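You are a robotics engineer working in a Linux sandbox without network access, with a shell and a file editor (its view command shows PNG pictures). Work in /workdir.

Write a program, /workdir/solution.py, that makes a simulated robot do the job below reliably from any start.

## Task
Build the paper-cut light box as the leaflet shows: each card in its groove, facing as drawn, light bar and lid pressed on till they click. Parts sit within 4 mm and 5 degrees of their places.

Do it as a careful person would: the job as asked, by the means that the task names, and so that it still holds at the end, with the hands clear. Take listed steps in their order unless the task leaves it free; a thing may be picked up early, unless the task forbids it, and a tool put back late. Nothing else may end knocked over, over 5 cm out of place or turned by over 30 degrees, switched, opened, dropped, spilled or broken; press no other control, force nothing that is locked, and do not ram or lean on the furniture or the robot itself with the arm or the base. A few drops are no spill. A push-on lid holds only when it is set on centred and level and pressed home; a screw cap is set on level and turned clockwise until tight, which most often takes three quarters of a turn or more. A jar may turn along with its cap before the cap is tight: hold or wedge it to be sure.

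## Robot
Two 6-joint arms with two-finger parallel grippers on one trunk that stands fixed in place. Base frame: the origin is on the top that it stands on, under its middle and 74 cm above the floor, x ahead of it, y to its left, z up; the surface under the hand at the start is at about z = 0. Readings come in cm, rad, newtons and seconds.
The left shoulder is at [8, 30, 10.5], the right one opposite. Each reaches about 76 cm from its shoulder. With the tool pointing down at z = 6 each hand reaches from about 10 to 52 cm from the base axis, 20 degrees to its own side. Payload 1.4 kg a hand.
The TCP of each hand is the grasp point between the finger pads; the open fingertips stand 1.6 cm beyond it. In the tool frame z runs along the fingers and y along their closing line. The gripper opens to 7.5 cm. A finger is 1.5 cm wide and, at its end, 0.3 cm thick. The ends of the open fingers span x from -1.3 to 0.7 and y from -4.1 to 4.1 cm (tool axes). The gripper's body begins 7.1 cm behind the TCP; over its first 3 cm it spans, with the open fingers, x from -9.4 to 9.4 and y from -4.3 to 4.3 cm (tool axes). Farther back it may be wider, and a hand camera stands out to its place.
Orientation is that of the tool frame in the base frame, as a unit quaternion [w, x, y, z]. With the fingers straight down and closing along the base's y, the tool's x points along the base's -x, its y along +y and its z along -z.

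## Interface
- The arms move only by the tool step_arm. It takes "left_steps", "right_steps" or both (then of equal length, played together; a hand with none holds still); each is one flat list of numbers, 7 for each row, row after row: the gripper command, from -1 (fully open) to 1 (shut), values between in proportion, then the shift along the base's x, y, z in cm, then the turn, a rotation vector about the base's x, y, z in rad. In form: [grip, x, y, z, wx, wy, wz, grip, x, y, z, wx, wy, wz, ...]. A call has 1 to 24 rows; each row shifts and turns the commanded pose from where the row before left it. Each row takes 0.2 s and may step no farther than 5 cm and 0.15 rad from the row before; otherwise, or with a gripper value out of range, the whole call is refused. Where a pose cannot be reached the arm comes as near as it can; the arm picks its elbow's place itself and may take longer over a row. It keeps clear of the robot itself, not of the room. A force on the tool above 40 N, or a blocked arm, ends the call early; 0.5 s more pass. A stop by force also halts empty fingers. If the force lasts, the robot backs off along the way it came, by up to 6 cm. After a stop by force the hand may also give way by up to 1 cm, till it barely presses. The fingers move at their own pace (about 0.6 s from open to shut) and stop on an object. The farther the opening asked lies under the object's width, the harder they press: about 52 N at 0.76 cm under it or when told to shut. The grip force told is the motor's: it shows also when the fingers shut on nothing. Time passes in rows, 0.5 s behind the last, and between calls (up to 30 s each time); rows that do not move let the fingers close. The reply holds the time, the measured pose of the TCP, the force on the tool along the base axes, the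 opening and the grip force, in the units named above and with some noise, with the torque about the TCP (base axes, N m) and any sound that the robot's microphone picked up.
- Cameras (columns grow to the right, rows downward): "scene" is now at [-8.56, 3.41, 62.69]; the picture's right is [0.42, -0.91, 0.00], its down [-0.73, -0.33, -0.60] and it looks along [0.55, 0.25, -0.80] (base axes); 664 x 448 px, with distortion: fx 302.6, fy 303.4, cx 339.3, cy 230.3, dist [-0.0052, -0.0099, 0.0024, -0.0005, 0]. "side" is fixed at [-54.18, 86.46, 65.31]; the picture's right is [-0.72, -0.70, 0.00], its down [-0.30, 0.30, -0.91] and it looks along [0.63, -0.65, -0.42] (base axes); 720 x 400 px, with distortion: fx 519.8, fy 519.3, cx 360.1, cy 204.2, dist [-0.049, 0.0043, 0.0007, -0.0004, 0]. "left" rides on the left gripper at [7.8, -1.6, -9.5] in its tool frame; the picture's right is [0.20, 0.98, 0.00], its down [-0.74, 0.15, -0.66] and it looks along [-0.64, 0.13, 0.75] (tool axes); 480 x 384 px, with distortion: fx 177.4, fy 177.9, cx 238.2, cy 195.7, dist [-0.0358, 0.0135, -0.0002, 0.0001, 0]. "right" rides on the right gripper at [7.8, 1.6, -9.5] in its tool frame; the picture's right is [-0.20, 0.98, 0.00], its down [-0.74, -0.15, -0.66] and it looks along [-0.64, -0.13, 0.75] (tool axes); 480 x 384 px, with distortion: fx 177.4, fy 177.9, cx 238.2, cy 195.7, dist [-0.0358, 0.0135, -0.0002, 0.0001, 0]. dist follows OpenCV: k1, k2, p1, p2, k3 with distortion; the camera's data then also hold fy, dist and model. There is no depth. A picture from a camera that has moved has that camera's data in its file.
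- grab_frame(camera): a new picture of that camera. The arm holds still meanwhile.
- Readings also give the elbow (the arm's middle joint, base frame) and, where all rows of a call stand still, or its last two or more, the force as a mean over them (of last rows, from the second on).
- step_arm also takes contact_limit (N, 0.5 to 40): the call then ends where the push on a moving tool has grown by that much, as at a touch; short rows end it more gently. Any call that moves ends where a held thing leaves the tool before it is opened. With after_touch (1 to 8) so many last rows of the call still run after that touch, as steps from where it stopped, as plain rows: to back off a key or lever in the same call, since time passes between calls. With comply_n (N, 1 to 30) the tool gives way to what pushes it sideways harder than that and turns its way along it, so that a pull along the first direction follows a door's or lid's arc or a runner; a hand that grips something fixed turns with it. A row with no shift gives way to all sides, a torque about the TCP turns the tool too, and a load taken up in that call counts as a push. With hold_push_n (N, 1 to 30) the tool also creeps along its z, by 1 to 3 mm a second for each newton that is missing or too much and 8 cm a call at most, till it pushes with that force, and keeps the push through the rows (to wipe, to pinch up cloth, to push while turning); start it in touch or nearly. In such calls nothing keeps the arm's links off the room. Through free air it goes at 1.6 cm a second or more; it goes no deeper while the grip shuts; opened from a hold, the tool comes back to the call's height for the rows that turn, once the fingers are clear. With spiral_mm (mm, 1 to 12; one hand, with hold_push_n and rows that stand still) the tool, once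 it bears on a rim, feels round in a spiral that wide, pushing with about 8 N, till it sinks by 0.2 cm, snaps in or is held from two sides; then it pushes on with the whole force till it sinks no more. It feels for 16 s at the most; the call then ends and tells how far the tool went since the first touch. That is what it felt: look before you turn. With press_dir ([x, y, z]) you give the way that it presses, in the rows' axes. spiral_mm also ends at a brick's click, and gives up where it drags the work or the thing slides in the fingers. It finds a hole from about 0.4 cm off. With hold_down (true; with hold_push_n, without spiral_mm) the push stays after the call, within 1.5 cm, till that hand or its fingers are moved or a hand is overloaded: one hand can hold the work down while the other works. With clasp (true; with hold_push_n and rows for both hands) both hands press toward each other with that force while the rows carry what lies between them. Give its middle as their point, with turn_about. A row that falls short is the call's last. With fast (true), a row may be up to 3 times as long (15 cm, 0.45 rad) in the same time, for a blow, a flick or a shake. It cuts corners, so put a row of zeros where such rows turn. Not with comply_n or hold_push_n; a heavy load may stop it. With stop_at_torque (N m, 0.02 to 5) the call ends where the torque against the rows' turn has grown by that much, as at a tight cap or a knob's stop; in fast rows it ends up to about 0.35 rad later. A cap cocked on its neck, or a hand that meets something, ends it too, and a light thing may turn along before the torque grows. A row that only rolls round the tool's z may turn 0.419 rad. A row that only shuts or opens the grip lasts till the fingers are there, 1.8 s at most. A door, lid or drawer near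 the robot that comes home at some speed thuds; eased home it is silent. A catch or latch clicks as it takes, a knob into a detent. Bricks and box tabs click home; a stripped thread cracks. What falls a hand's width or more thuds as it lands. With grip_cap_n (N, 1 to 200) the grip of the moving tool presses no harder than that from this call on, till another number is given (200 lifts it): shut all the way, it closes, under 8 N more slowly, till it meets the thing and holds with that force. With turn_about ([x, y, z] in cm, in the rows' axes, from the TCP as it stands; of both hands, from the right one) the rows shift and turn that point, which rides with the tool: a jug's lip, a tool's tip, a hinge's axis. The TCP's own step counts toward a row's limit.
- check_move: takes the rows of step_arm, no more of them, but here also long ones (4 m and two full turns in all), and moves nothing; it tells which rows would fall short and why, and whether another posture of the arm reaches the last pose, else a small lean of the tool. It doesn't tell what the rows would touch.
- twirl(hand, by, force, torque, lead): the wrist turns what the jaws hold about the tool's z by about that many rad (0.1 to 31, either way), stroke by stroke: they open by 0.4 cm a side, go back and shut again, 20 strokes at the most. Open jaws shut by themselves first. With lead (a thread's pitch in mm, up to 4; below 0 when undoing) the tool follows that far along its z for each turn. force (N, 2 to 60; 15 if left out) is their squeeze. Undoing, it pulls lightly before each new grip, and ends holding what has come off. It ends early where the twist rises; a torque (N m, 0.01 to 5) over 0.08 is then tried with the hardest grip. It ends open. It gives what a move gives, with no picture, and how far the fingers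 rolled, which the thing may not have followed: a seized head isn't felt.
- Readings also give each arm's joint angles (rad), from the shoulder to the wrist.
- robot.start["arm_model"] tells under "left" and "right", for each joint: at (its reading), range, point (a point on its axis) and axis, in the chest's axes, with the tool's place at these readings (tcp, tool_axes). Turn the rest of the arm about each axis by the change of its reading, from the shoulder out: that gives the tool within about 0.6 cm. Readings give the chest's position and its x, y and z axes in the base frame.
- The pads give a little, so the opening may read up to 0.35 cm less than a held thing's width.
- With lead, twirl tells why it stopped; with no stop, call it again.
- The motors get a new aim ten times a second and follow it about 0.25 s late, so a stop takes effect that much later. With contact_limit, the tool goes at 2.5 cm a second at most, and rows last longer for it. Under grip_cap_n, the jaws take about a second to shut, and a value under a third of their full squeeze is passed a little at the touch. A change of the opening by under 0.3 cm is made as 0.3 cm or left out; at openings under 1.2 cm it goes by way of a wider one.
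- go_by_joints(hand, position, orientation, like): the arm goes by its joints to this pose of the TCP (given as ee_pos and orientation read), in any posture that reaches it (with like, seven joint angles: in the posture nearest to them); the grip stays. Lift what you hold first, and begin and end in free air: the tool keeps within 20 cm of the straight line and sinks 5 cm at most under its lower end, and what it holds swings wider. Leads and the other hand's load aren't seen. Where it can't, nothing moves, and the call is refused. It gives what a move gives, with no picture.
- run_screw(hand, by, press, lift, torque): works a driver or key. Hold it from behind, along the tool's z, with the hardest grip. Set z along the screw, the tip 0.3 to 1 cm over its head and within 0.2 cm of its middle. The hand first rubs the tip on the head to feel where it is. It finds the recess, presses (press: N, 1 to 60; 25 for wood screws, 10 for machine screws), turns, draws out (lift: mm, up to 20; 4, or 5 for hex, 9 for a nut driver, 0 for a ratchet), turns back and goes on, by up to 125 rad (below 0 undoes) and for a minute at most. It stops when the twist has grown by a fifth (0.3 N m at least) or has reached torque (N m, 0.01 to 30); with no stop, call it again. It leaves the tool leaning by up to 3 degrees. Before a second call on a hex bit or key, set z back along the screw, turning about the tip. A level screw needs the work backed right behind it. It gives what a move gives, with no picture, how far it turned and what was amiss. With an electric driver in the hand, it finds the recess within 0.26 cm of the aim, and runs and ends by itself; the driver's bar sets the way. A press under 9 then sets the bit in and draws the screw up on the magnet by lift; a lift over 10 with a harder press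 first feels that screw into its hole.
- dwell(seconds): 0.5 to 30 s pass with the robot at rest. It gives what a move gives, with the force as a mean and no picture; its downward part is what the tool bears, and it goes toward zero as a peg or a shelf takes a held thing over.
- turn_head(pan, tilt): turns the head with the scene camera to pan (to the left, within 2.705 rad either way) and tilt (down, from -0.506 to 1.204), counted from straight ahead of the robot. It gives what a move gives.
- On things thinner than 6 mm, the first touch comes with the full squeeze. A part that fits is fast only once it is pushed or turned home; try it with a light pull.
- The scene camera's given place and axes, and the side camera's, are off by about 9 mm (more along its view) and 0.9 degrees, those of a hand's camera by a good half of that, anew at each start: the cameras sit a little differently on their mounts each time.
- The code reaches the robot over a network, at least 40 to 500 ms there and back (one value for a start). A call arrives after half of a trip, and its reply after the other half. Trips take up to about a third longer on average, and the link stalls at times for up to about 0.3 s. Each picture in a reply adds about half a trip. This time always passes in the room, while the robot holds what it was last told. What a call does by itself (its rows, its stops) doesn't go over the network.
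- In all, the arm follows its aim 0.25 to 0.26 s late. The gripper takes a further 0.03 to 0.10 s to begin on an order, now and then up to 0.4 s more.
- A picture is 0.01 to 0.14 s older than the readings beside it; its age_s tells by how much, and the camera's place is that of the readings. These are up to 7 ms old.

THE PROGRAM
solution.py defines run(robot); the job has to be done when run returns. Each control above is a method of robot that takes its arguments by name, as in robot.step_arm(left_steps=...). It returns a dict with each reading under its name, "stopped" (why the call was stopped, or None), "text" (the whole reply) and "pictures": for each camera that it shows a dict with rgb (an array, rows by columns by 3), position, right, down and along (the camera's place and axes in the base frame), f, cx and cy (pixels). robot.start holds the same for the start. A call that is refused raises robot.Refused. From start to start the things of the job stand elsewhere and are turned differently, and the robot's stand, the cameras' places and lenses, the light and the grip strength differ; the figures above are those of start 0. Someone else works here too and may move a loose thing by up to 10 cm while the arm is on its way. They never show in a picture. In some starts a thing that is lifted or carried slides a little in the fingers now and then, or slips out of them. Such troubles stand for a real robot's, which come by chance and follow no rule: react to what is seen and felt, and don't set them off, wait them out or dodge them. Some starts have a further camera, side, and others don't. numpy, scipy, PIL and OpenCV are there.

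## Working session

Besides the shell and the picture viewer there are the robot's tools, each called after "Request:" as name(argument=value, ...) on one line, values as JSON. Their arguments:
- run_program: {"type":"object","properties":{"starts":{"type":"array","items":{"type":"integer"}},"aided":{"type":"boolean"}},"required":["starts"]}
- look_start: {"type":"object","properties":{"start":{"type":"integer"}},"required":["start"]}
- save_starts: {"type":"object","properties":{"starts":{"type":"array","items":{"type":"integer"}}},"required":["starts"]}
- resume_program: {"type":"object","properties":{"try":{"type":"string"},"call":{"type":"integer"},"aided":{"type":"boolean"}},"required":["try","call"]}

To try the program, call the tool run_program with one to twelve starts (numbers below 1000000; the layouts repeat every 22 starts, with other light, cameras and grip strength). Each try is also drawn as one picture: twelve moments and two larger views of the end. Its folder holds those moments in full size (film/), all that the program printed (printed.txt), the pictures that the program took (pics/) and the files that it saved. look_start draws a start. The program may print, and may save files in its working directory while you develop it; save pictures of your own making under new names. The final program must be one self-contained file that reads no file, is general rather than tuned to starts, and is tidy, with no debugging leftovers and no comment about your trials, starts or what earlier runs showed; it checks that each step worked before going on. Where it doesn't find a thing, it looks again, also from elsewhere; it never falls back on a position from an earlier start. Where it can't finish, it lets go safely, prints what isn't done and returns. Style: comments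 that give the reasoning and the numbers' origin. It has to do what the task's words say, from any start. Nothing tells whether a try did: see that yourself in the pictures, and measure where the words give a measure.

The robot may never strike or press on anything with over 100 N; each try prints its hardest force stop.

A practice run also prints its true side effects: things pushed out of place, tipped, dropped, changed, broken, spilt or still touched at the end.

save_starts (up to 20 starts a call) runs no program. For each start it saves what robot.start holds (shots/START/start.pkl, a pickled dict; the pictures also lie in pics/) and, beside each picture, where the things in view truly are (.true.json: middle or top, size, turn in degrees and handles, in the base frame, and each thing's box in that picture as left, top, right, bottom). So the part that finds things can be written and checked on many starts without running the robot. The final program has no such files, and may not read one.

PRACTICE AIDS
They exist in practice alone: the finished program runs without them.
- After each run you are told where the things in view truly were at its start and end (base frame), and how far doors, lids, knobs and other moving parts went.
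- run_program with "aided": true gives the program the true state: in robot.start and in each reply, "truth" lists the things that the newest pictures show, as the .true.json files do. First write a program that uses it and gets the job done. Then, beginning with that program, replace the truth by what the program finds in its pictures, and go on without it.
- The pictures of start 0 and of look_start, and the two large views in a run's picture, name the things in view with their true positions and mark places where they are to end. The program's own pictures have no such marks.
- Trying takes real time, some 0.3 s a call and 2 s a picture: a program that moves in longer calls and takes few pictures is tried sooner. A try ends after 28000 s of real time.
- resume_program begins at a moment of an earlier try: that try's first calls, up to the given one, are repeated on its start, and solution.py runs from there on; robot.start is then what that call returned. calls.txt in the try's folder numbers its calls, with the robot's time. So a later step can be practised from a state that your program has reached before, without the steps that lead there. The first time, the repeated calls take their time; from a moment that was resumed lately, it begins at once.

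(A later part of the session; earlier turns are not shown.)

```bash
cd /workdir && cat src/c_vision.py
```

```text
# ------------------------------------------------------------------- pictures

class View:
    """One picture with its lens."""

    def __init__(self, picture, camera):
        self.camera, self.rgb = camera, np.asarray(picture['rgb'])
        self.image = cv2.GaussianBlur(self.rgb.astype(np.float32), (0, 0), 0.5)
        self.size = np.array(self.rgb.shape[1::-1])
        self.focal = np.array([picture['f'], picture.get('fy', picture['f'])])
        self.centre = np.array([picture['cx'], picture['cy']])
        self.dist = np.array(picture.get('dist', np.zeros(5)), float)
        self.told = pose(picture['position'], squared_up([picture[k] for k in ('right', 'down', 'along')]))

    def pixels(self, points):
        """Where points, given in the camera's axes, show (OpenCV's lens model)."""
        depth = np.maximum(points[..., 2], 0.3)
        x, y = np.clip(points[..., 0] / depth, -1.6, 1.6), np.clip(points[..., 1] / depth, -1.6, 1.6)
        k1, k2, p1, p2, k3 = self.dist
        r2 = x * x + y * y
        radial = 1 + r2 * (k1 + r2 * (k2 + r2 * k3))
        return np.stack([x * radial + 2 * p1 * x * y + p2 * (r2 + 2 * x * x),
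                         y * radial + 2 * p2 * x * y + p1 * (r2 + 2 * y * y)], -1) * self.focal + self.centre

    def shows(self, points):
        uv = self.pixels(points)
        return (points[..., 2] > 1) & (uv > 2).all(-1) & (uv < self.size - 3).all(-1)

    def colours(self, uv):
        uv = uv.astype(np.float32)
        return cv2.remap(self.image, uv[..., 0], uv[..., 1], cv2.INTER_LINEAR, borderMode=cv2.BORDER_REPLICATE)


class Outline:
    """A shape's visible edge points at pose M (camera's axes), and for each the
    places across the edge where the picture has a fitting step in colour."""

    def __init__(self, view, shape, M, blockers):
        eye = inv(M)[:3, 3]
        sight = unit(eye - shape.point)
        first, second = (sight * shape.first).sum(1) > 0, (sight * shape.second).sum(1) > 0
        keep = np.flatnonzero(((first != second) | (first & shape.crease)) & view.shows(xf(M, shape.point)))
        keep = keep[~hidden(shape.point[keep], eye, shape.planes, -0.02)]
        for B, planes, grown in blockers:
            keep = keep[~hidden(xf(inv(B) @ M, shape.point[keep]), inv(B)[:3, 3], planes, grown)]
        self.view, self.shape, self.keep, self.M = view, shape, keep, M
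        points = shape.point[keep]
        self.uv = view.pixels(xf(M, points))

        def slope(direction):
            return (view.pixels(xf(M, points + 1e-3 * direction)) - self.uv) * 1e3

        # The normal in the picture points onto face 1, or onto the thing.
        stretch = slope(shape.along[keep])
        self.tangent = unit(stretch)
        self.normal = self.tangent[:, ::-1] * [1, -1]
        inward = slope(-np.where(first[keep, None], shape.second[keep], shape.first[keep]))
        self.normal *= np.where((inward * self.normal).sum(1) < 0, -1, 1)[:, None]
        self.shade = np.where(first[keep], shape.shade[keep], np.minimum(shape.shade[keep], 0))
        by_shift = np.stack([(slope(axis) * self.normal).sum(1) for axis in np.eye(3)], 1)
        self.J = np.hstack([by_shift, np.cross(points, by_shift)])
        # Besides their own scatter (0.35 px), the points of an edge share an error
        # from blur (0.2 px) and from the model (0.15 mm), which no number of them averages out.
        fellows = np.bincount(shape.edge[keep], minlength=1)[shape.edge[keep]]
        self.weight = 1 / (0.35 ** 2 + fellows * (0.2 ** 2 + (0.015 * norm(by_shift)) ** 2))
        self.share = np.minimum(norm(stretch), 8)
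        self.share /= self.share.sum() + 1e-9

    def scan(self, reach):
        across = np.arange(-reach - 2, reach + 2.1, 0.5)
        line = self.uv[:, None] + across[:, None] * self.normal[:, None]
        colour = sum(self.view.colours(line + k * self.tangent[:, None]) for k in (-1, 0, 1)) / 3
        step = colour[:, 4:-2] - colour[:, 2:-4]
        size = norm(step) * (step.sum(-1) * self.shade[:, None] >= 0)
        before, peak, after = size[:, :-2], size[:, 1:-1], size[:, 2:]
        strength = np.where((peak >= before) & (peak > after), peak ** 1.5 / (peak ** 1.5 + 14 ** 1.5), 0)
        # Stepping onto a tinted edge, the colour has to come nearer to the tint.
        off = norm(chroma(colour) - chroma(self.shape.tint[self.keep, None]))
        strength *= np.clip(0.7 + np.nan_to_num(off[:, 1:-7] - off[:, 7:-1], nan=1) / 0.25, 0.1, 1)
        place = across[4:-4] + 0.25 * (before - after) / np.minimum(before - 2 * peak + after, -1e-6)
        best = np.argsort(-strength, axis=1)[:, :max(3, int(reach) // 2)]
        self.reach, self.profile = reach, strength.astype(np.float32)
        self.place, self.strength = np.take_along_axis(place, best, 1), np.take_along_axis(strength, best, 1)
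        self.place[self.strength == 0] = 0

    def rough_support(self, twists, width):
        """A quick score for very many twists: how near the points come to any step."""
        wide = cv2.dilate(self.profile, np.ones((1, 2 * round(width) + 1)))
        wide = cv2.blur(wide, (2 * round(2 * width) + 1, 1))
        wide[:, [0, -1]] = 0
        column = np.clip(np.rint((twists @ self.J.T + self.reach) * 2).astype(int), 0, wide.shape[1] - 1)
        return wide[np.arange(len(wide)), column] @ self.share

    def nearest(self, twists, width):
        """For each twist and point: the best step within about `width` px, and its worth."""
        miss = self.place - (twists @ self.J.T)[..., None]
        worth = self.strength * np.exp(-0.5 * (miss / width) ** 2)
        return self.place[np.arange(len(self.place)), worth.argmax(-1)], worth.max(-1)

    def pull(self, twists, widths, prior, offset):
        """Reweighted least squares from each twist, with ever less tolerance."""
        for width in widths:
            place, worth = self.nearest(twists, width)
            weighted = (worth * self.weight / max(1, width ** 2))[..., None] * self.J
            push = np.einsum('knc,kn->kc', weighted, place) - prior @ offset
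            twists = np.linalg.solve(weighted.transpose(0, 2, 1) @ self.J + prior, push[..., None])[..., 0]
        return twists


class Fit:
    """A pose M of a shape in a camera's axes, and what the picture says about it."""

    def __init__(self, outline):
        place, worth = (a[0] for a in outline.nearest(np.zeros((1, 6)), 0.8))
        weighted = outline.J.T * worth * outline.weight
        self.M, self.outline, self.worth, self.miss = outline.M, outline, worth, place
        self.information, self.push = weighted @ outline.J, weighted @ place
        self.support = float(worth @ outline.share)


def fit_shape(view, shape, expected, covariance, blockers):
    """Fit a shape near its expected pose. Gives None where too little of it shows."""
    prior = np.linalg.inv(covariance + np.diag(spread(0.003, 0.01) ** 2))
    dice = np.random.default_rng(0)

    def outline_at(M, reach):
        outline = Outline(view, shape, M, blockers)
        if len(outline.keep) < 12:
            return None
        if reach is None:
            outline.doubt = np.sqrt(np.percentile(((outline.J @ covariance) * outline.J).sum(1), 85))
            reach = int(np.clip(3 * outline.doubt + 2, 3, 45))
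        outline.scan(reach)
        return outline

    def merit(support, twist):
        # A tenth more of the edges found outweighs about 3.5 standard deviations.
        return 60 * support - 0.5 * np.einsum('...a,ab,...b->...', twist, prior, twist)

    wide = outline_at(expected, None)
    if wide is None:
        return None
    twists = dice.multivariate_normal(np.zeros(6), 1.5 * covariance, 6000 if wide.doubt > 3 else 600,
                                      check_valid='ignore')
    twists[0] = 0
    width = float(np.clip(wide.doubt / 3, 1, 4))
    twists = twists[np.argsort(-wide.rough_support(twists, width))[:30]]
    twists = wide.pull(twists, np.geomspace(1.5 * width, 1, 7), prior, np.zeros(6))
    twists = twists[np.argsort(-merit(wide.nearest(twists, 1)[1] @ wide.share, twists))]
    fits, tried = [], []
    for twist in twists:
        if len(tried) == 4 or any(np.abs(wide.J @ (twist - other)).max() < 1.5 for other in tried):
            continue
        tried.append(twist)
        outline = outline_at(expected @ nudge(twist), 6)
        for widths in ((min(width, 2.5), 1.2, 1), (1, 0.8, 0.8)):
            if outline is not None:
                better = outline.pull(np.zeros((1, 6)), widths, prior, gap(expected, outline.M))[0]
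                outline = outline_at(outline.M @ nudge(better), 3)
        if outline is not None:
            fits.append(Fit(outline))
    return max(fits, key=lambda fit: merit(fit.support, gap(expected, fit.M)), default=None)


def candidates(view, camera, shape, known):
    """The likeliest poses of a shape that stands on the mat, anywhere in the arms'
    reach, each with its score. What the known boxes cover is left out."""
    # Between cameras and lights a colour varies by about 0.1 in chroma, a strong
    # one by more, and its brightness by a factor of 1.6.
    tint, light = chroma(shape.colour), np.log((view.image.mean(-1) + 20) / (np.mean(shape.colour) + 20))
    like = np.exp(-0.5 * ((norm(chroma(view.image) - tint) / (0.1 + 0.15 * norm(tint))) ** 2 + (light / 0.5) ** 2))
    for points in box_corners(inv(camera) @ known):
        points = np.linspace(points[:, None], points, 12).reshape(-1, 3)
        points = points[np.abs(points[:, :2]).max(1) < 1.6 * points[:, 2]]
        if len(points):
            cv2.fillConvexPoly(like, cv2.convexHull(np.rint(view.pixels(points)).astype(np.int32)), -1)

    def scores(places):
        turned = Rotation.from_rotvec(places[:, 2:] * Z).as_matrix()
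        points = shape.probes.reshape(-1, 3) @ turned.swapaxes(1, 2) + (places * (1, 1, 0) + MAT * Z)[:, None]
        points = xf(inv(camera), points)
        column, row = np.moveaxis(np.clip(np.rint(view.pixels(points)), 0, view.size - 1).astype(int), -1, 0)
        found = np.where(view.shows(points), like[row, column], -1)
        on, off = found[:, ::2], found[:, 1::2]
        visible = (on >= 0) & (off >= 0)
        return (np.clip(2 * (on - off), -0.4, 1) * visible).mean(1) / np.maximum(visible.mean(1), 0.7)

    spots = np.array(list(itertools.product(np.arange(10, 52, 0.6), np.arange(-55, 55, 0.6), [0])))
    places = [spots + yaw * Z for yaw in np.radians(np.arange(-90, 90, 6))]
    score, places = np.concatenate([scores(group) for group in places]), np.vstack(places)
    finer = np.array(list(itertools.product((-2, -1, 0, 1, 2), repeat=3))) * (0.15, 0.15, 0.025)
    for _ in range(6):
        near = places[score.argmax()] + finer
        x, y, yaw = near[scores(near).argmax()]
        yield pose((x, y, MAT), rot(yaw * Z)), scores(near).max()
        score[norm((places - (x, y, yaw)) * (1, 1, 5)) < 2] = -1


class Belief:
    """A Kalman filter over named poses and vectors; a pose varies by a twist in its own axes."""

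    def __init__(self):
        self.value, self.rows, self.covariance = {}, {}, np.zeros((0, 0))

    def __getitem__(self, name):
        return self.value[name]

    def set(self, name, value, deviations):
        """Start afresh on one entry, unrelated to the others."""
        if name not in self.rows:
            self.rows[name] = len(self.covariance) + np.arange(len(deviations))
            self.covariance = np.pad(self.covariance, (0, len(deviations)))
        self.value[name] = value
        self.covariance[self.rows[name], :] = self.covariance[:, self.rows[name]] = 0
        self.loosen(name, deviations)

    def loosen(self, name, deviations):
        self.covariance[self.rows[name], self.rows[name]] += np.square(deviations)

    def fade(self, name, kept, deviations):
        """Let a vector drift back toward zero with these long-run deviations."""
        scale = np.ones(len(self.covariance))
        scale[self.rows[name]] = kept
        self.value[name] = self.value[name] * kept
        self.covariance *= np.outer(scale, scale)
        self.loosen(name, deviations * np.sqrt(1 - kept ** 2))

    def rewrite(self, name, place):
        """Replace a pose by a function of the state, as when a part changes hands."""
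        change = np.eye(len(self.covariance))
        change[self.rows[name]] = self.slope(place, self.value)
        self.value[name] = place(self.value)
        self.covariance = change @ self.covariance @ change.T

    @staticmethod
    def shifted(value, step):
        return value @ nudge(step) if value.ndim == 2 else value + step

    def slope(self, place, state):
        base, slope = place(state), np.zeros((6, len(self.covariance)))
        for name, rows in self.rows.items():
            def probe(step):
                return place({**state, name: self.shifted(state[name], 1e-4 * step)})
            if not np.array_equal(probe(np.ones(len(rows))), base):
                slope[:, rows] = np.transpose([gap(base, probe(step)) * 1e4 for step in np.eye(len(rows))])
        return slope

    def doubt(self, place):
        """The covariance of the pose that `place` makes of the state."""
        slope = self.slope(place, self.value)
        return slope @ self.covariance @ slope.T

    def absorb(self, place, fit):
        """Take in a fit of the pose `place`, linearising anew three times."""
        step, state = np.zeros(len(self.covariance)), self.value
        for _ in range(3):
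            slope = self.slope(place, state)
            cross = self.covariance @ slope.T
            gain = cross @ np.linalg.inv(np.eye(6) + fit.information @ slope @ cross)
            step = gain @ (fit.push - fit.information @ (gap(fit.M, place(state)) - slope @ step))
            state = {name: self.shifted(self.value[name], step[rows]) for name, rows in self.rows.items()}
        self.covariance -= gain @ fit.information @ cross.T
        self.value, self.covariance = state, (self.covariance + self.covariance.T) / 2
```

```bash
cd /workdir && cat src/d_arm.py src/e_scene.py
```

```text
# ----------------------------------------------------------------------- arms

HANDS = ('left', 'right')
SIDE = {'left': 1, 'right': -1}
OTHER = {'left': 'right', 'right': 'left'}
JOINTS = [0, 1, 3, 4, 5, 6]                         # the third reading is a fixed joint
MOUNT = {hand: pose((7.785, -1.617 * s, -9.5), squared_up(
    [(0.203 * s, 0.979, 0), (-0.738, 0.153 * s, -0.657), (-0.643, 0.133 * s, 0.754)])) for hand, s in SIDE.items()}
# Measured on the arms, per joint: how far it trails its command through friction,
# how far the link trails the reading through gear play, and N cm per rad.
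FRICTION_LAG = np.array([7.5, 23, 20, 24, 19, 17]) * 1e-3
GEAR_PLAY = np.array([3.5, 1.2, 0.3, 0.6, 2.3, 0.8]) * 1e-3
STIFFNESS = np.array([8000, 8000, 8000, 1000, 1000, 1000])
LEVER = np.array([1, 1, 1, 15, 15, 15])             # weighs a turn by how far it moves a held part
HAND_BODY = {hand: boxes(((-9.4, -4.3, -9.5), (0.7, 4.3, -6.5)),                # slide of the jaws
                         ((-7.6, -3.2, -21), (-1.2, 3.2, -9.5)),                # motors
                         ((-2, -2.2 * s, -11.8), (8, 0.4 * s, -9.8)),           # camera stalk
                         ((6.8, -3.1 * s, -12), (10, -0.2 * s, -8.6)))          # camera
             for hand, s in SIDE.items()}


class Chain:
    """One arm's kinematics, for one set of joint angles or a stack of them."""

    def __init__(self, start, hand):
        model = start['arm_model'][hand]
        chest = pose(start['chest position'], squared_up(start['chest axes']))
        self.at = np.array(model['at'])[JOINTS]
        self.low, self.high = np.array(model['range'])[JOINTS].T
        self.points = xf(chest, np.array(model['point'])[JOINTS])
        self.axes = unit(np.array(model['axis'])[JOINTS] @ chest[:3, :3].T)
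        self.home = chest @ pose(model['tcp'], squared_up(model['tool_axes']))
        self.screws = np.zeros((6, 4, 4))
        self.screws[:, :3, :3] = np.cross(np.eye(3), self.axes[:, None])
        self.screws[:, :3, 3] = np.cross(self.points, self.axes)

    def frames(self, q):
        """The tool's pose, and a point on and the direction of each joint's axis."""
        angle = (q - self.at)[..., None, None]
        moves = np.eye(4) + np.sin(angle) * self.screws + (1 - np.cos(angle)) * (self.screws @ self.screws)
        for i in range(1, 6):
            moves[..., i, :, :] = moves[..., i - 1, :, :] @ moves[..., i, :, :]
        turned = moves[..., :3, :3]
        return (moves[..., 5, :, :] @ self.home, (turned @ self.points[..., None])[..., 0] + moves[..., :3, 3],
                (turned @ self.axes[..., None])[..., 0])

    def tool(self, q):
        return self.frames(q)[0]

    def jacobian(self, q):
        T, points, axes = self.frames(q)
        return T, np.concatenate([np.cross(axes, T[..., None, :3, 3] - points), axes], -1).swapaxes(-1, -2)

    def solve(self, goal, near):
        """Joint angles for tool poses, and their room to the joint limits (below 0: out of reach)."""
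        q = np.broadcast_to(near, goal.shape[:-2] + (6,)).copy()
        for _ in range(30):
            T, J = self.jacobian(q)
            spin = rotvec((goal[..., :3, :3] @ T[..., :3, :3].swapaxes(-1, -2)).reshape(-1, 3, 3))
            miss = np.concatenate([goal[..., :3, 3] - T[..., :3, 3], spin.reshape(q.shape[:-1] + (3,))], -1) * LEVER
            if np.abs(miss).max() < 1e-3:
                break
            Jt = (J * LEVER[:, None]).swapaxes(-1, -2)
            step = np.linalg.solve(Jt @ Jt.swapaxes(-1, -2) + 0.1 * np.eye(6), Jt @ miss[..., None])[..., 0]
            q += step * np.minimum(1, 0.5 / (np.abs(step).max(-1, keepdims=True) + 1e-9))
        return q, np.where(norm(miss) < 0.02, self.room(q), -1.0)

    def room(self, q):
        return np.minimum(q - self.low, self.high - q).min(-1)

    def links(self, q):
        """Boxes round the upper arm, the forearm with its raised elbow, and the wrist."""
        _, points, axes = self.frames(q)
        stack = np.zeros(q.shape[:-1] + (3, 4, 4))
        for i, (width, depth, raised) in enumerate(((3.2, 3.2, 0), (3.8, 5.8, 2.5), (3.5, 6, -1))):
            a, b = points[..., i + 1, :], points[..., i + 2, :]
            along, across = unit(b - a), axes[..., 1, :]
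            up = np.cross(along, across)
            stack[..., i, :3, :] = np.stack([(b - a) / 2 + 3.5 * along, width * across, depth * up,
                                             (a + b) / 2 + raised * up], -1)
        stack[..., 3, 3] = 1
        return stack


class Arm:
    """Moves one arm along paths of joint angles. `aim` is its command, `q` where it is."""

    def __init__(self, robot, hand):
        self.robot, self.hand, self.chain = robot, hand, Chain(robot.start, hand)
        self.q = self.aim = self.goal = self.chain.at
        self.bias = np.zeros(6)                     # command minus angle at rest
        self.grip, self.opening, self.heard = -1.0, robot.start[hand + '_opening'], ''

    def send(self, commands, pace=1.0, rest=0):
        """Play joint commands as rows; at pace 1 a row is at most 3 cm or 0.14 rad long."""
        line = [self.aim]
        for command in np.clip(np.reshape(commands, (-1, 6)), self.chain.low + 0.004, self.chain.high - 0.004):
            step = gap(self.chain.tool(line[-1]), self.chain.tool(command))
            size = max(norm(step[:3]) / 3, norm(step[3:]) / 0.14, np.abs(command - line[-1]).max() / 0.14)
            line += list(np.linspace(line[-1], command, int(size / pace) + 2)[1:])
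        line += line[-1:] * rest
        T = self.chain.tool(np.array(line))
        rows = np.hstack([np.full((len(T) - 1, 1), self.grip), np.diff(T[:, :3, 3], axis=0),
                          rotvec(T[1:, :3, :3] @ T[:-1, :3, :3].swapaxes(1, 2))])
        for first in range(0, len(rows), 24):
            reply = self.robot.step_arm(**{self.hand + '_steps': rows[first:first + 24].ravel().tolist()})
            self.aim = line[:first + 25][-1]
            self.read(reply)
            if reply['stopped'] or any(words in reply['text'] for words in ('out of reach', 'would meet')):
                # The robot then takes the place where it stands as its command.
                self.aim = self.q.copy()
                raise Trouble(f'the {self.hand} arm was stopped: {reply["stopped"] or "it fell short"}')

    def read(self, reply):
        w, x, y, z = reply[self.hand + '_orientation']
        self.read_pose(pose(reply[self.hand + '_ee_pos'], Rotation.from_quat([x, y, z, w]).as_matrix()))
        self.opening, self.reply = reply[self.hand + '_opening'], reply
        self.heard += reply['text'].lower()

    def read_pose(self, T):
        """The tool's pose is told more finely than the joint angles are."""
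        motors = self.chain.solve(T, self.q)[0]
        self.q = motors - GEAR_PLAY * np.clip((self.aim - motors) / FRICTION_LAG, -1, 1)

    def follow(self, path, pace=1.0):
        """Run along a path, with each command ahead by the joint's lag."""
        commands, before, lead, lag = [], self.q, self.aim - self.q - self.bias, FRICTION_LAG + GEAR_PLAY
        for q in path:
            # The full lag is led once a joint has to go about 4 mrad one way.
            lead = np.clip(lead + 10 * (q - before), -lag, lag)
            commands.append(q + lead + self.bias)
            before = q
        self.goal = before
        self.send(commands, pace, rest=1)

    def settle(self, q):
        """Friction stops the hand 1 to 2 mm off. Rocking each command about its goal,
        from above the lag to below it, leaves about 0.4 mm."""
        sway = FRICTION_LAG * [1, 1, -1, 1, 1, 1]   # with these signs the joints' rocking partly cancels
        swings = [(-1) ** i * size * sway for i, size in enumerate(np.linspace(1.4, 0.7, 10))]
        self.goal = q
        self.send(q + self.bias + np.vstack([np.repeat(swings, 2, 0), np.zeros(6)]))

    def learn_sag(self):
        """Add most of what the last move missed to all later commands."""
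        self.bias += 0.6 * np.clip(self.goal - self.q, -0.02, 0.02)

    def push(self, q, point, force):
        """Command the joints so far beyond q that their give makes this force at a point in the tool's axes."""
        T, J = self.chain.jacobian(q)
        give = J.T @ np.concatenate([force, np.cross(T[:3, :3] @ point, force)]) / STIFFNESS
        self.send(q + self.bias + give, pace=0.2, rest=2)

    def jaws(self, opening):
        self.grip = 1 - opening / 3.75
        self.send([], rest=3)


# ---------------------------------------------------------- what stands where

DOWN = pose(R=np.diag([-1.0, 1, -1]))
ON_MAT = spread((1, 1, 0.02), (0.02, 0.02, 5))       # a resting thing can only slide and turn
DRIFT = np.full(6, 0.007)                           # joint error that changes with the posture


def hand_pose(position, yaw, tilt, lean=0):
    """Fingers down, leaned along their closing line, tilted away from the camera, then turned."""
    return pose(position) @ turn(Z, yaw) @ turn(X, lean) @ turn(Y, -tilt) @ DOWN


def upright(T):
    """The nearest pose that stands level on the mat."""
    return pose((*T[:2, 3], MAT), rot(np.arctan2(-T[0, 1], T[1, 1]) * Z))


class Scene:
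    """The belief about arms, cameras and parts. A part's pose is kept in the axes
    of what carries it: a hand, the case, or (None) the mat."""

    def __init__(self, robot):
        self.robot, self.belief, self.carrier, self.racks = robot, Belief(), {}, {}
        self.arms = {hand: Arm(robot, hand) for hand in HANDS}
        self.last_seen = {hand: arm.q for hand, arm in self.arms.items()}
        # The deviations follow the errors stated for this robot's readings and cameras.
        self.belief.set('scene camera', np.eye(4), spread((0.5, 0.5, 1), 0.5))
        for hand in HANDS:
            self.belief.set(hand + ' camera', MOUNT[hand], spread((0.3, 0.3, 0.6), 0.4))
            self.belief.set(hand + ' foot', pose(self.arms[hand].chain.points[0]), spread(0.4, 0.9))
            self.belief.set(hand + ' joints', np.zeros(6), np.radians([0.9, 1, 1, 3, 1.4, 2.2]))
            self.belief.set(hand + ' drift', np.zeros(6), DRIFT)
            self.measure_fingers(View(robot.start['pictures'][hand], hand))

    # Places as functions of the filter's state.

    def foot(self, hand, state):
        """What corrects an arm's readings: a pose before its chain, and joint offsets."""
        return (state[hand + ' foot'] @ pose(-self.arms[hand].chain.points[0]),
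                state[hand + ' joints'] + state[hand + ' drift'])

    def place(self, name, state=None):
        state = state or self.belief.value
        if name in HANDS:
            foot, offsets = self.foot(name, state)
            return foot @ self.arms[name].chain.tool(self.arms[name].q + offsets)
        return self.place(self.carrier[name], state) @ state[name] if self.carrier[name] else state[name]

    def relative(self, name, to, state=None):
        return inv(self.place(to, state)) @ self.place(name, state)

    def eye(self, view, state=None):
        state = state or self.belief.value
        return (self.place(view.camera, state) if view.camera in HANDS else view.told) @ state[view.camera + ' camera']

    def joints_for(self, hand, tools):
        """The readings at which the tool truly is at these poses, and their room to the limits."""
        arm, (foot, offsets) = self.arms[hand], self.foot(hand, self.belief.value)
        q, room = arm.chain.solve(inv(foot) @ tools, arm.chain.at)
        return q - offsets, np.minimum(room + 0.03, arm.chain.room(q - offsets))

    def hand_over(self, name, carrier):
        self.belief.rewrite(name, lambda state: self.relative(name, carrier, state) if carrier
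                            else self.place(name, state))
        self.carrier[name] = carrier

    def arm_boxes(self, hand):
        foot, offsets = self.foot(hand, self.belief.value)
        return foot @ self.arms[hand].chain.links(self.arms[hand].q + offsets)

    # Looking.

    def picture(self, camera):
        view = View(self.robot.grab_frame(camera=camera)['pictures'][camera], camera)
        if camera in HANDS:
            self.arms[camera].read_pose(view.told @ inv(MOUNT[camera]))
        for hand, arm in self.arms.items():
            # The drift renews itself over about 2 rad of travel, and a little with any move.
            travel, self.last_seen[hand] = norm(arm.q - self.last_seen[hand]), arm.q
            self.belief.fade(hand + ' drift', np.exp(-travel / 2 - min(travel, 0.01)), DRIFT)
        return view

    def measure_fingers(self, view):
        """The fingers' outlines show how a hand's camera sits on it."""
        for side, finger in FINGERS.items():
            def seen(state):
                return inv(state[view.camera + ' camera']) @ pose(side * self.arms[view.camera].opening / 2 * Y)
            fit = fit_shape(view, finger, seen(self.belief.value), self.belief.doubt(seen), [])
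            if fit and fit.support > 0.6:
                self.belief.absorb(seen, fit)

    def blockers(self, view, name):
        """All that may hide a part, in the camera's axes, with how much to grow it."""
        found = [(self.place(other), SHAPES[other].planes, 0.08) for other in self.carrier if other != name]
        for hand, arm in self.arms.items():
            own = hand == view.camera
            found += [(self.place(hand) @ pose(side * arm.opening / 2 * Y), finger.planes, 0.12 if own else 0.3)
                      for side, finger in FINGERS.items()]
            found.append((self.place(hand), hull_planes(box_corners(HAND_BODY[hand][:2 if own else 4])), 0.2))
            if not own:
                found.append((np.eye(4), hull_planes(box_corners(self.arm_boxes(hand))), 0))
        return [(inv(self.eye(view)) @ T, planes, grown) for T, planes, grown in found]

    def measure(self, view, name):
        """Fit a part in a picture and take that in. Tells whether it was seen."""
        def seen(state):
            return inv(self.eye(view, state)) @ self.place(name, state)

        expected, doubt, blockers = seen(self.belief.value), self.belief.doubt(seen), self.blockers(view, name)
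        fit = fit_shape(view, SHAPES[name], expected, doubt, blockers)
        if fit is None:
            return False
        # The part may have been nudged or have slid in the fingers: that is
        # believed where a freer fit finds clearly more of its edges.
        slide = (spread((0.7, 0.7, 0.1), (1, 1, 4)) if not self.carrier[name] else
                 spread(0.4, 4) if name == 'lid' else spread((0.03, 0.7, 0.6), (5, 0.5, 0.3)))
        freer = fit_shape(view, SHAPES[name], expected, doubt + np.diag(slide ** 2), blockers)
        moved = freer is not None and freer.support > max(fit.support + 0.15, 0.5)
        if moved:
            fit = freer
            self.belief.loosen(name, slide)
        trace('fit', view, name, fit, expected, moved)
        if fit.support > 0.45:
            self.belief.absorb(seen, fit)
        return fit.support > 0.45

    def look(self, camera, *names):
        view = self.picture(camera)
        return {name for name in names if self.measure(view, name)}

    def search(self, view, name):
        """Look for a part all over a picture, without regard to where it was."""
        shape, eye, best = SHAPES[name], self.eye(view), (0, None)
        self.carrier.pop(name, None)
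        alike = [self.place(other) @ SHAPES[other].boxes for other in self.carrier
                 if other == 'case' or norm(chroma(SHAPES[other].colour) - chroma(shape.colour)) < 0.25]
        if name != 'case':
            alike.append(self.place('case') @ LEAFLETS)
        known = np.vstack(alike + [self.arm_boxes(hand) for hand in HANDS if hand != view.camera])
        loose = ON_MAT / 2 + (spread((0, 0, 0.03), (0.2, 2.5, 0)) if name in CARDS else 0)
        blockers = self.blockers(view, name)
        for T, score in candidates(view, eye, shape, known):
            doubt = self.belief.doubt(lambda state: inv(self.eye(view, state)) @ T) + np.diag(loose ** 2)
            fit = fit_shape(view, shape, inv(eye) @ T, doubt, blockers)
            trace('candidate', name, T, score, fit)
            if fit and fit.support > 0.5 and score > (0.4 if name == 'case' else 0.7):
                best = max(best, (score + fit.support, T), key=lambda pair: pair[0])
        if best[1] is not None:
            self.belief.set(name, best[1], loose)
            self.carrier[name] = None
            self.measure(view, name)
            if name in CARDS:
                self.racks[name] = upright(self.place(name))
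        return name in self.carrier
```

```bash
cd /workdir && cat src/f_plan.py src/g_job.py
```

```text
# ------------------------------------------------------------------- planning

ROOM = 0.035                                        # kept to the joint limits, as commands run ahead
FIXTURES = boxes(((-100, -150, -20), (150, 150, MAT)),           # table and mats
                 ((-8, -8, 0), (8, 8, 7)), ((-12, -4, 0), (3, 4, 70)),          # the head's stand
                 ((1, 25, 0), (11, 35, 14)), ((1, -35, 0), (11, -25, 14)))      # the arms' feet
ROUND_CASE = np.vstack([LEAFLETS, boxes(((-7.9, -8.7, 0), (7.9, 8.7, 0.8)),     # its jig
                                        ((-12, -110, 0), (24, -34, 4)))])       # the next mat's things
RACK = boxes(((-0.9, -5.2, 0), (0.9, 5.2, 1.4)))


def hand_boxes(hand, opening):
    return np.vstack([HAND_BODY[hand]] + [pose(s * opening / 2 * Y) @ finger.boxes for s, finger in FINGERS.items()])


def least_distance(moving, fixed):
    """For each stack of moving boxes, its distance to the fixed ones (coarse beyond 4 cm)."""
    A, B = np.broadcast_arrays(moving[:, :, None], fixed[..., None, :, :, :])
    distance = (np.abs(A[..., :3, 3] - B[..., :3, 3]) - np.abs(moving[:, :, None, :3, :3]).sum(-1)
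                - np.abs(fixed[..., None, :, :3, :3]).sum(-1)).max(-1)
    near = distance < 4
    distance[near] = np.maximum(distance[near], box_distance(A[near], B[near]))
    return distance.min((1, 2))


class Space:
    """The free space of one arm with what it holds, as things stand now."""

    def __init__(self, scene, hand, opening=None, without=None):
        self.chain, (self.foot, self.offsets) = scene.arms[hand].chain, scene.foot(hand, scene.belief.value)
        other = OTHER[hand]
        own = [hand_boxes(hand, scene.arms[hand].opening if opening is None else opening)]
        fixed = [FIXTURES, scene.place('case') @ ROUND_CASE, scene.arm_boxes(other),
                 scene.place(other) @ hand_boxes(other, scene.arms[other].opening)]
        fixed += [T @ RACK for name, T in scene.racks.items() if name != without]
        for name, carrier in scene.carrier.items():
            if name != without and carrier == hand:
                own.append(scene.belief[name] @ SHAPES[name].boxes)
            elif name != without:
                fixed.append(scene.place(name) @ SHAPES[name].boxes)
        self.own, self.fixed = np.vstack(own), np.vstack(fixed)
        if without:                                 # to take a part, the fingertips go close to the mat
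            self.fixed[0, 2, 3] -= 1

    def clearance(self, q):
        if len(q) > 200:
            return np.concatenate([self.clearance(half) for half in np.array_split(q, 2)])
        links = self.foot @ self.chain.links(q + self.offsets)
        hand = (self.foot @ self.chain.tool(q + self.offsets))[:, None] @ self.own
        return np.minimum(least_distance(np.concatenate([hand, links[:, 1:]], 1), self.fixed),
                          least_distance(hand, links[:, :1]))

    def route(self, start, goal):
        """Corners of a way in joint space, as far from all things as can be found (RRT-connect)."""
        ends, dice = np.array([start, goal]), np.random.default_rng(0)
        at_ends, room = self.clearance(ends), min(ROOM, self.chain.room(ends).min()) - 1e-6

        def advance(a, b):
            # Near an end that is itself close to something, it is enough to draw away from that.
            line = np.linspace(a, b, int(norm(b - a) / 0.03) + 2)
            need = np.minimum(margin, (0.85 * at_ends - 0.02 + 3 * norm(line[:, None] - ends)).min(1))
            blocked = np.flatnonzero((self.clearance(line) < need) | (self.chain.room(line) < room))
            return (b, True) if len(blocked) == 0 else (line[max(blocked[0] - 2, 0)], False)

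        def connect():
            trees = [[start]], [[goal]]             # each node is kept as its way from the root
            for count in range(400):
                target = dice.normal(start + dice.random() * (goal - start), dice.uniform(0.1, 0.6))
                target = np.clip(target, self.chain.low + ROOM, self.chain.high - ROOM) if count else goal
                for tree in trees[::-1] if count % 2 else trees:
                    way = tree[norm(np.array([way[-1] for way in tree]) - target).argmin()]
                    target, arrived = advance(way[-1], target)
                    tree.append(way + [target])
                if arrived:
                    return trees[0][-1] + trees[1][-1][-2::-1]
            return None

        for margin in (2.5, 1.6, 0.9):
            if advance(start, goal)[1]:
                return [goal]
            way = connect()
            if way:
                break
        else:
            raise Trouble('there is no free way for the arm')
        for _ in range(4):
            fine = [q for a, b in zip(way, way[1:]) for q in np.linspace(a, b, 4)[:-1]] + way[-1:]
            way = [fine.pop()]
            while fine:
                fine = fine[:next((i for i, q in enumerate(fine) if advance(way[-1], q)[1]), len(fine)) + 1]
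                way.append(fine.pop())
        return way[1:]


# How a part is handled: the opening to come in with, the width it is held at,
# and how far above its place the hand stops first.
Handling = namedtuple('Handling', 'opening width rise')
HANDLING = {**dict.fromkeys(CARDS, Handling(2.4, 2 * CARD_X, 2.6)),
            'bar': Handling(3.0, 2 * BAR_X, 3.0), 'lid': Handling(4.2, 2 * KNOB_RADIUS, 3.0)}
Grip = namedtuple('Grip', 'worth hand flip tool q')


def way_in(name, side):
    """A part's stations on the way to its seat, in the case's axes.

    Grooves and clips have mouths that forgive 2.5 mm across the part, but along it
    there is 1 mm of play and no lead-in. So the end on one side goes in first, well
    clear of the wall, and slides out to the wall; the other end then has all the play.
    While only in the mouths the part leans a little, which the wrist reaches better."""
    if name == 'lid':
        return [pose(rise * Z) @ SEATS[name] for rise in (1.5, 0)]

    def held(from_wall, depth, slope, lean):
        return (pose((SEATS[name][0, 3], side * (INNER_Y - from_wall), RIM - depth)) @ turn(Y, -lean)
                @ turn(X, -side * slope) @ pose(-side * SHAPES[name].high[1] * Y))
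    return [held(0.35, -0.7, 6, 4), held(0.3, 0.4, 6, 3), held(0.04, 0.9, 6, 2), held(0.03, 1.7, 2, 1),
            held(0.1, 4, 0, 0) if name in CARDS else SEATS[name]]


def grips_on(name, any_hold):
    """Tool poses in the part's axes, each with a cost.

    Cards and bar are pinched by their faces from above, best in the middle. At a
    tilt of 15 degrees a push straight down passes through the soft wrist."""
    if name in CARDS:
        depth, choices = CARD_Z - 1.2, ((-90, 90), range(0, 52, 3), np.arange(-5, 5.1, 0.5), [0])
    elif name == 'lid':
        depth, choices = LID_Z + 0.3, (range(-180, 180, 15), range(0, 45, 3), [0], [0])
    elif any_hold:
        depth, choices = 0.2, ((-95, -90, -85, 85, 90, 95), range(-18, 31, 6), (-6.4, -4, -2, 0, 2, 4, 6.4),
                               range(-25, 26, 5))
    else:
        depth, choices = 0.3, ((-90, 90), range(3, 28, 3), (-1, 0, 1), [0])
    for yaw, tilt, y, lean in itertools.product(*choices):
        # Tilt and lean lower one corner of the fingertips, which must stay clear of what lies below.
        dip = np.abs(np.sin(np.radians([tilt, lean]))) @ (0.65, HANDLING[name].opening / 2) * (name not in CARDS)
        yield (hand_pose((0, y, depth + dip), yaw, tilt, lean) @ pose(-FINGERTIP * Z),
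               (y / 5) ** 2 + ((tilt - 15) / 25) ** 2 + abs(lean) / 8 + 0.5 * (yaw % 15 > 0))


def choose_grip(scene, name, origin, any_hold=False):
    """The best grip, or None, with which a hand can take a part at `origin` and,
    unless any hold will do, bring it to its seat. The bar fits either way round."""
    tools, costs = map(np.array, zip(*grips_on(name, any_hold)))
    grips = []
    for hand, flip in itertools.product(HANDS, (0, 180) if name == 'bar' and not any_hold else (0,)):
        q, room = scene.joints_for(hand, origin @ turn(Z, flip) @ tools)
        for station in [] if any_hold else way_in(name, SIDE[hand]):
            room = np.minimum(room, scene.joints_for(hand, scene.place('case') @ station @ tools)[1])
        reached = np.flatnonzero(room > ROOM)
        if len(reached):
            clear = Space(scene, hand, HANDLING[name].opening, name).clearance(q[reached])
            worth = 25 * np.minimum(room[reached], 0.14) + 8 * np.minimum(clear, 1) - costs[reached]
            free = clear > (0.2 if any_hold else 0.55)
            grips += [Grip(merit, hand, flip, tools[i], q[i]) for merit, i in zip(worth[free], reached[free])]
    return max(grips, key=lambda grip: grip.worth, default=None)


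# -------------------------------------------------------------------- the job

PARKED = {hand: hand_pose((37, 30 * side, 23), 0, 28) for hand, side in SIDE.items()}
LOOKOUTS = ((13, 23, -60), (15, 9, 60), (-3, 9, 95), (-1, 33, -50), (-3, 2, -90))     # x, y from the case; yaw


def lower_corners(name, T):
    shape = SHAPES[name]
    return xf(T, corners(shape.low, shape.high)[::2])


def offset_from(name, T, goal):
    """How far a part's lower corners are from where they should be, by axis."""
    return np.abs(lower_corners(name, T) - lower_corners(name, goal)).max(0)


class Builder:
    def __init__(self, robot):
        self.robot, self.scene = robot, Scene(robot)
        self.arms, self.belief, self.carrier = self.scene.arms, self.scene.belief, self.scene.carrier

    # Moving.

    def joints(self, hand, T):
        q, room = self.scene.joints_for(hand, T)
        if np.min(room) < 0.015:
            raise Trouble(f'a pose is out of the {hand} arm\'s reach')
        return q

    def travel(self, hand, T):
        """Through free space; the repeated corners keep the arm from cutting them."""
        arm, q = self.arms[hand], self.joints(hand, T)
        if norm(q - arm.q) > 0.04:
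            arm.follow(np.repeat(Space(self.scene, hand).route(arm.q, q), 2, 0), pace=0.8)

    def straight(self, hand, *tools, pace=0.3):
        line = [self.scene.place(hand)]
        for T in tools:
            start, count = line[-1], int(norm(gap(line[-1], T) * LEVER) / 0.6) + 2
            line += [between(start, T, share) for share in np.linspace(0, 1, count + 1)[1:]]
        self.arms[hand].follow(self.joints(hand, np.array(line[1:])), pace)

    def raised(self, hand, T, rise):
        """A pose above this one. Where the wrist is near its limit, the tool
        swings about the fingertips as it rises, in the plane of the fingers."""
        options = np.array([pose(rise * Z) @ T @ pose(FINGERTIP * Z) @ turn(Y, swing) @ pose(-FINGERTIP * Z)
                            for swing in (0, 4, -4, 8, -8, 12, -12, 16, 20)])
        return options[np.minimum(self.scene.joints_for(hand, options)[1], 0.06).argmax()]

    def rise(self, hand, height):
        self.straight(hand, self.raised(hand, self.scene.place(hand), height))

    def tool_for(self, name, goal):
        """The tool pose that puts a held part at a pose in the case's axes."""
        return self.scene.place('case') @ goal @ inv(self.belief[name])

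    def carry(self, name, *goals):
        self.straight(self.carrier[name], *[self.tool_for(name, goal) for goal in goals])

    def hold_camera(self, hand, position, yaw, tilt):
        """Go to a pose to look from, or to the nearest free one."""
        changes = np.array(list(itertools.product((0, 3), (0, 10, 20), (0, -15, 15))))
        options = np.array([hand_pose(position + up * Z, yaw, tilt + more, lean) for up, more, lean in changes])
        q, room = self.scene.joints_for(hand, options)
        free = (room > ROOM) & (Space(self.scene, hand).clearance(q) > 1.5)
        if free.any():
            self.travel(hand, options[free.argmax()])

    def park(self, hand):
        """High over its own side, where the arm hides nothing from the head."""
        self.travel(hand, PARKED[hand])

    # Finding.

    def survey(self):
        scene = self.scene
        for hand, arm in self.arms.items():
            self.straight(hand, pose(3 * Z) @ scene.place(hand) @ turn(Y, -8), pace=0.5)
            arm.follow([self.joints(hand, PARKED[hand])])
        for pan, tilt in ((0.2, 1.0), (0.6, 1.15), (-0.3, 1.1)):
            self.robot.turn_head(pan=pan, tilt=tilt)
            view = scene.picture('scene')
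            if scene.search(view, 'case'):
                break
        else:
            raise Trouble('the case was not found')
        for name in ('lid', *CARDS, 'bar'):
            scene.search(view, name)
        # Two close looks at the case tell how each arm's readings are off.
        for hand, side in SIDE.items():
            for back, yaw in ((12, 50), (3, 90)):
                self.hold_camera(hand, xf(scene.place('case'), (3, back * side, 20)), -yaw * side, 35)
                scene.look(hand, 'case')
            self.park(hand)

    def find(self, name):
        """With the head first, then from above the mat's corners and from behind the case."""
        scene = self.scene

        def spotted(camera):
            view = scene.picture(camera)
            scene.measure(view, 'case')
            return (name in self.carrier and scene.measure(view, name)) or scene.search(view, name)

        for hand in HANDS:
            self.park(hand)
        if spotted('scene'):
            return
        for hand, side in SIDE.items():
            for x, y, yaw in LOOKOUTS:
                self.hold_camera(hand, xf(scene.place('case'), (x, y * side, 16)), yaw * side, 0)
                if spotted(hand):
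                    return
            self.park(hand)
        raise Trouble(f'the {name} was not found')

    # Taking and putting down.

    def resting(self, name):
        """A card wobbles in its rack, and is taken as if upright."""
        return upright(self.scene.place(name)) if name in CARDS else self.scene.place(name)

    def take(self, name, grip):
        scene, hand, arm, how = self.scene, grip.hand, self.arms[grip.hand], HANDLING[name]
        trace('grip', name, grip)

        def goal():
            return self.resting(name) @ turn(Z, grip.flip) @ grip.tool

        def miss():
            if name not in scene.look(hand, name, 'case'):
                del self.carrier[name]
                raise Trouble(f'the {name} is not where it was')
            trace('note', 'grasp miss', gap(scene.place(hand), goal()))
            return np.abs(gap(scene.place(hand), goal())[:3])

        self.park(OTHER[hand])
        arm.jaws(how.opening)
        self.travel(hand, self.raised(hand, goal(), how.rise))
        miss()
        if Space(scene, hand, how.opening, name).clearance(self.joints(hand, goal())[None]) < 0.1:
            raise Trouble(f'seen from near, this grip on the {name} is not free')
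        for height, tolerance in ((1.7, 0.2), (0, 0.25)):
            for _ in range(3):
                self.straight(hand, self.raised(hand, goal(), height) if height else goal())
                miss()
                if norm((arm.chain.tool(arm.goal) - arm.chain.tool(arm.q))[:3, 3]) < tolerance:
                    break
                arm.learn_sag()
        arm.jaws(how.width + 0.7)
        arm.jaws(0)
        trace('note', 'opening', arm.opening)
        # A leaning hand may roll the bar toward its pads.
        self.belief.set(name, inv(grip.tool), spread((0.1, 0.3, 0.3), (2, 1.5 + 25 * abs(grip.tool[2, 1]), 2)))
        self.carrier[name] = hand
        self.rise(hand, how.rise)
        self.watch(name, 3)

    def watch(self, name, slide=1.0):
        """Look at a held part and the case; gives the part's pose in the case's axes."""
        scene, hand = self.scene, self.carrier[name]
        self.belief.loosen(name, slide * spread((0.005, 0.04, 0.04), (0.3, 0.08, 0.08)))
        self.belief.loosen('case', ON_MAT * 0.03)
        if self.arms[hand].opening < HANDLING[name].width - 0.6 or name not in scene.look(hand, 'case', name):
            del self.carrier[name]
            raise Trouble(f'the {name} is not in the fingers')
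        for camera in ('scene', OTHER[hand]) if name == 'lid' else ('scene',):
            scene.look(camera, 'case', name)
        trace('held', name)
        return scene.relative(name, 'case')

    def let_go(self, name, place, carrier):
        hand = self.carrier[name]
        self.arms[hand].jaws(HANDLING[name].width + 1.1)
        self.belief.set(name, place, spread((0.05, 0.1, 0.3), (1, 0.3, 0.2)) if carrier else ON_MAT / 2)
        self.carrier[name] = carrier
        self.rise(hand, 3.5)
        self.belief.set('case', upright(self.scene.place('case')), ON_MAT * 0.2)
        return [name in self.scene.look(camera, 'case', name) for camera in (hand, 'scene')]

    def put_aside(self, name):
        """Lay the bar or the lid on the mat behind the case, where it can be gripped best."""
        scene, hand, spots = self.scene, self.carrier[name], []
        space = Space(scene, hand, HANDLING[name].opening, name)
        for x, y, yaw in itertools.product((14, 16.3), (-20, -8, 0, 6), (0, -20, 20, 180, 160, -160)):
            spot = pose((x, y, 0)) @ turn(Z, yaw)
            place = scene.place('case') @ spot
            q, room = scene.joints_for(hand, self.tool_for(name, spot))
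            if (room > 0.1 and space.clearance(q[None]) > 0.8
                    and least_distance((place @ SHAPES[name].boxes)[None], space.fixed) > 0.5):
                grip = choose_grip(scene, name, place)
                spots.append((grip.worth if grip else -99, spot))
        if not spots:
            raise Trouble(f'there is no free place for the {name}')
        spot = max(spots, key=lambda pair: pair[0])[1]
        trace('note', 'aside', gap(np.eye(4), spot), len(spots))
        self.travel(hand, self.raised(hand, self.tool_for(name, spot), 2.5))
        self.line_up(name, pose(0.7 * Z) @ spot, (0.5, 0.5, 0.25))
        self.carry(name, spot)
        self.let_go(name, scene.place('case') @ spot, None)

    def fetch(self, name):
        """Take a part so that it can be fitted; out of a tight place, in two goes."""
        self.find(name)
        grip = choose_grip(self.scene, name, self.resting(name))
        if grip is None and name not in CARDS:
            grip = choose_grip(self.scene, name, self.resting(name), any_hold=True)
            if grip:
                self.take(name, grip)
                self.put_aside(name)
                grip = choose_grip(self.scene, name, self.resting(name))
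        if grip is None:
            raise Trouble(f'no hand can get at the {name}')
        self.take(name, grip)

    # Fitting.

    def line_up(self, name, goal, tolerance, rock=False):
        """Bring a held part to a pose and correct it until the cameras see it there."""
        hand = self.carrier[name]
        for count in range(7):
            if rock and count:
                self.arms[hand].settle(self.joints(hand, self.tool_for(name, goal)))
            else:
                self.carry(name, goal)
            miss = offset_from(name, self.watch(name), goal)
            trace('note', 'line up', miss)
            if (miss < np.multiply(tolerance, 1 + count / 12)).all():
                return
            if miss.max() > 0.7 and not rock:
                break
            self.arms[hand].learn_sag()
        raise Trouble(f'the {name} stays {miss.round(1)} cm off its way')

    def lead_in(self, name):
        hand = self.carrier[name]
        hover, *stations = way_in(name, SIDE[hand])
        self.travel(hand, self.raised(hand, self.tool_for(name, hover), 0.8))
        if name == 'lid':
            # The lid hides the case from the hand that holds it, so the other hand looks from the side.
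            self.hold_camera(OTHER[hand], xf(self.scene.place('case'), (2, -18 * SIDE[hand], 7)), 75 * SIDE[hand], 25)
        self.watch(name, 3)
        self.line_up(name, hover, (0.1, 0.1, 0.3) if name == 'lid' else (0.1, 0.17, 0.3), rock=True)
        if name != 'lid':
            dipped, at_wall, entered, _ = stations
            self.carry(name, dipped)
            self.line_up(name, at_wall, (0.16, 0.16, 0.3))
            self.line_up(name, entered, (0.3, 0.35, 0.45))

    def press_home(self, name):
        """Press straight down, harder each time, until it clicks; catches take 5 to 25 N."""
        hand, arm = self.carrier[name], self.arms[self.carrier[name]]
        arm.heard = ''
        self.carry(name, SEATS[name])
        self.watch(name)
        q = self.joints(hand, self.tool_for(name, SEATS[name]))
        for force in (6, 12, 18, 24, 30):
            arm.push(q, self.belief[name][:3, 3], -force * Z)
            self.watch(name)
            if 'click' in arm.heard:
                break
        arm.push(q, np.zeros(3), np.zeros(3))
        self.watch(name)

    def fit(self, name):
        if self.carrier.get(name) not in HANDS:
            self.fetch(name)
        self.lead_in(name)
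        if name in CARDS:
            # The fingers stop just over the rim, as there is no room for them to open
            # between cards. The card slides the last 1.6 cm down its grooves.
            self.line_up(name, way_in(name, 1)[-1], (0.3, 0.35, 0.5))
            tip = xf(SEATS[name] @ inv(self.belief[name]), FINGERTIP * Z)
            self.line_up(name, pose((RIM + 0.3 - tip[2]) * Z) @ SEATS[name], (0.4, 0.4, 0.5))
        else:
            self.press_home(name)
        seen = self.let_go(name, SEATS[name], 'case')
        trace('note', 'SEATED ' + name, seen, gap(SEATS[name], self.belief[name]))
```

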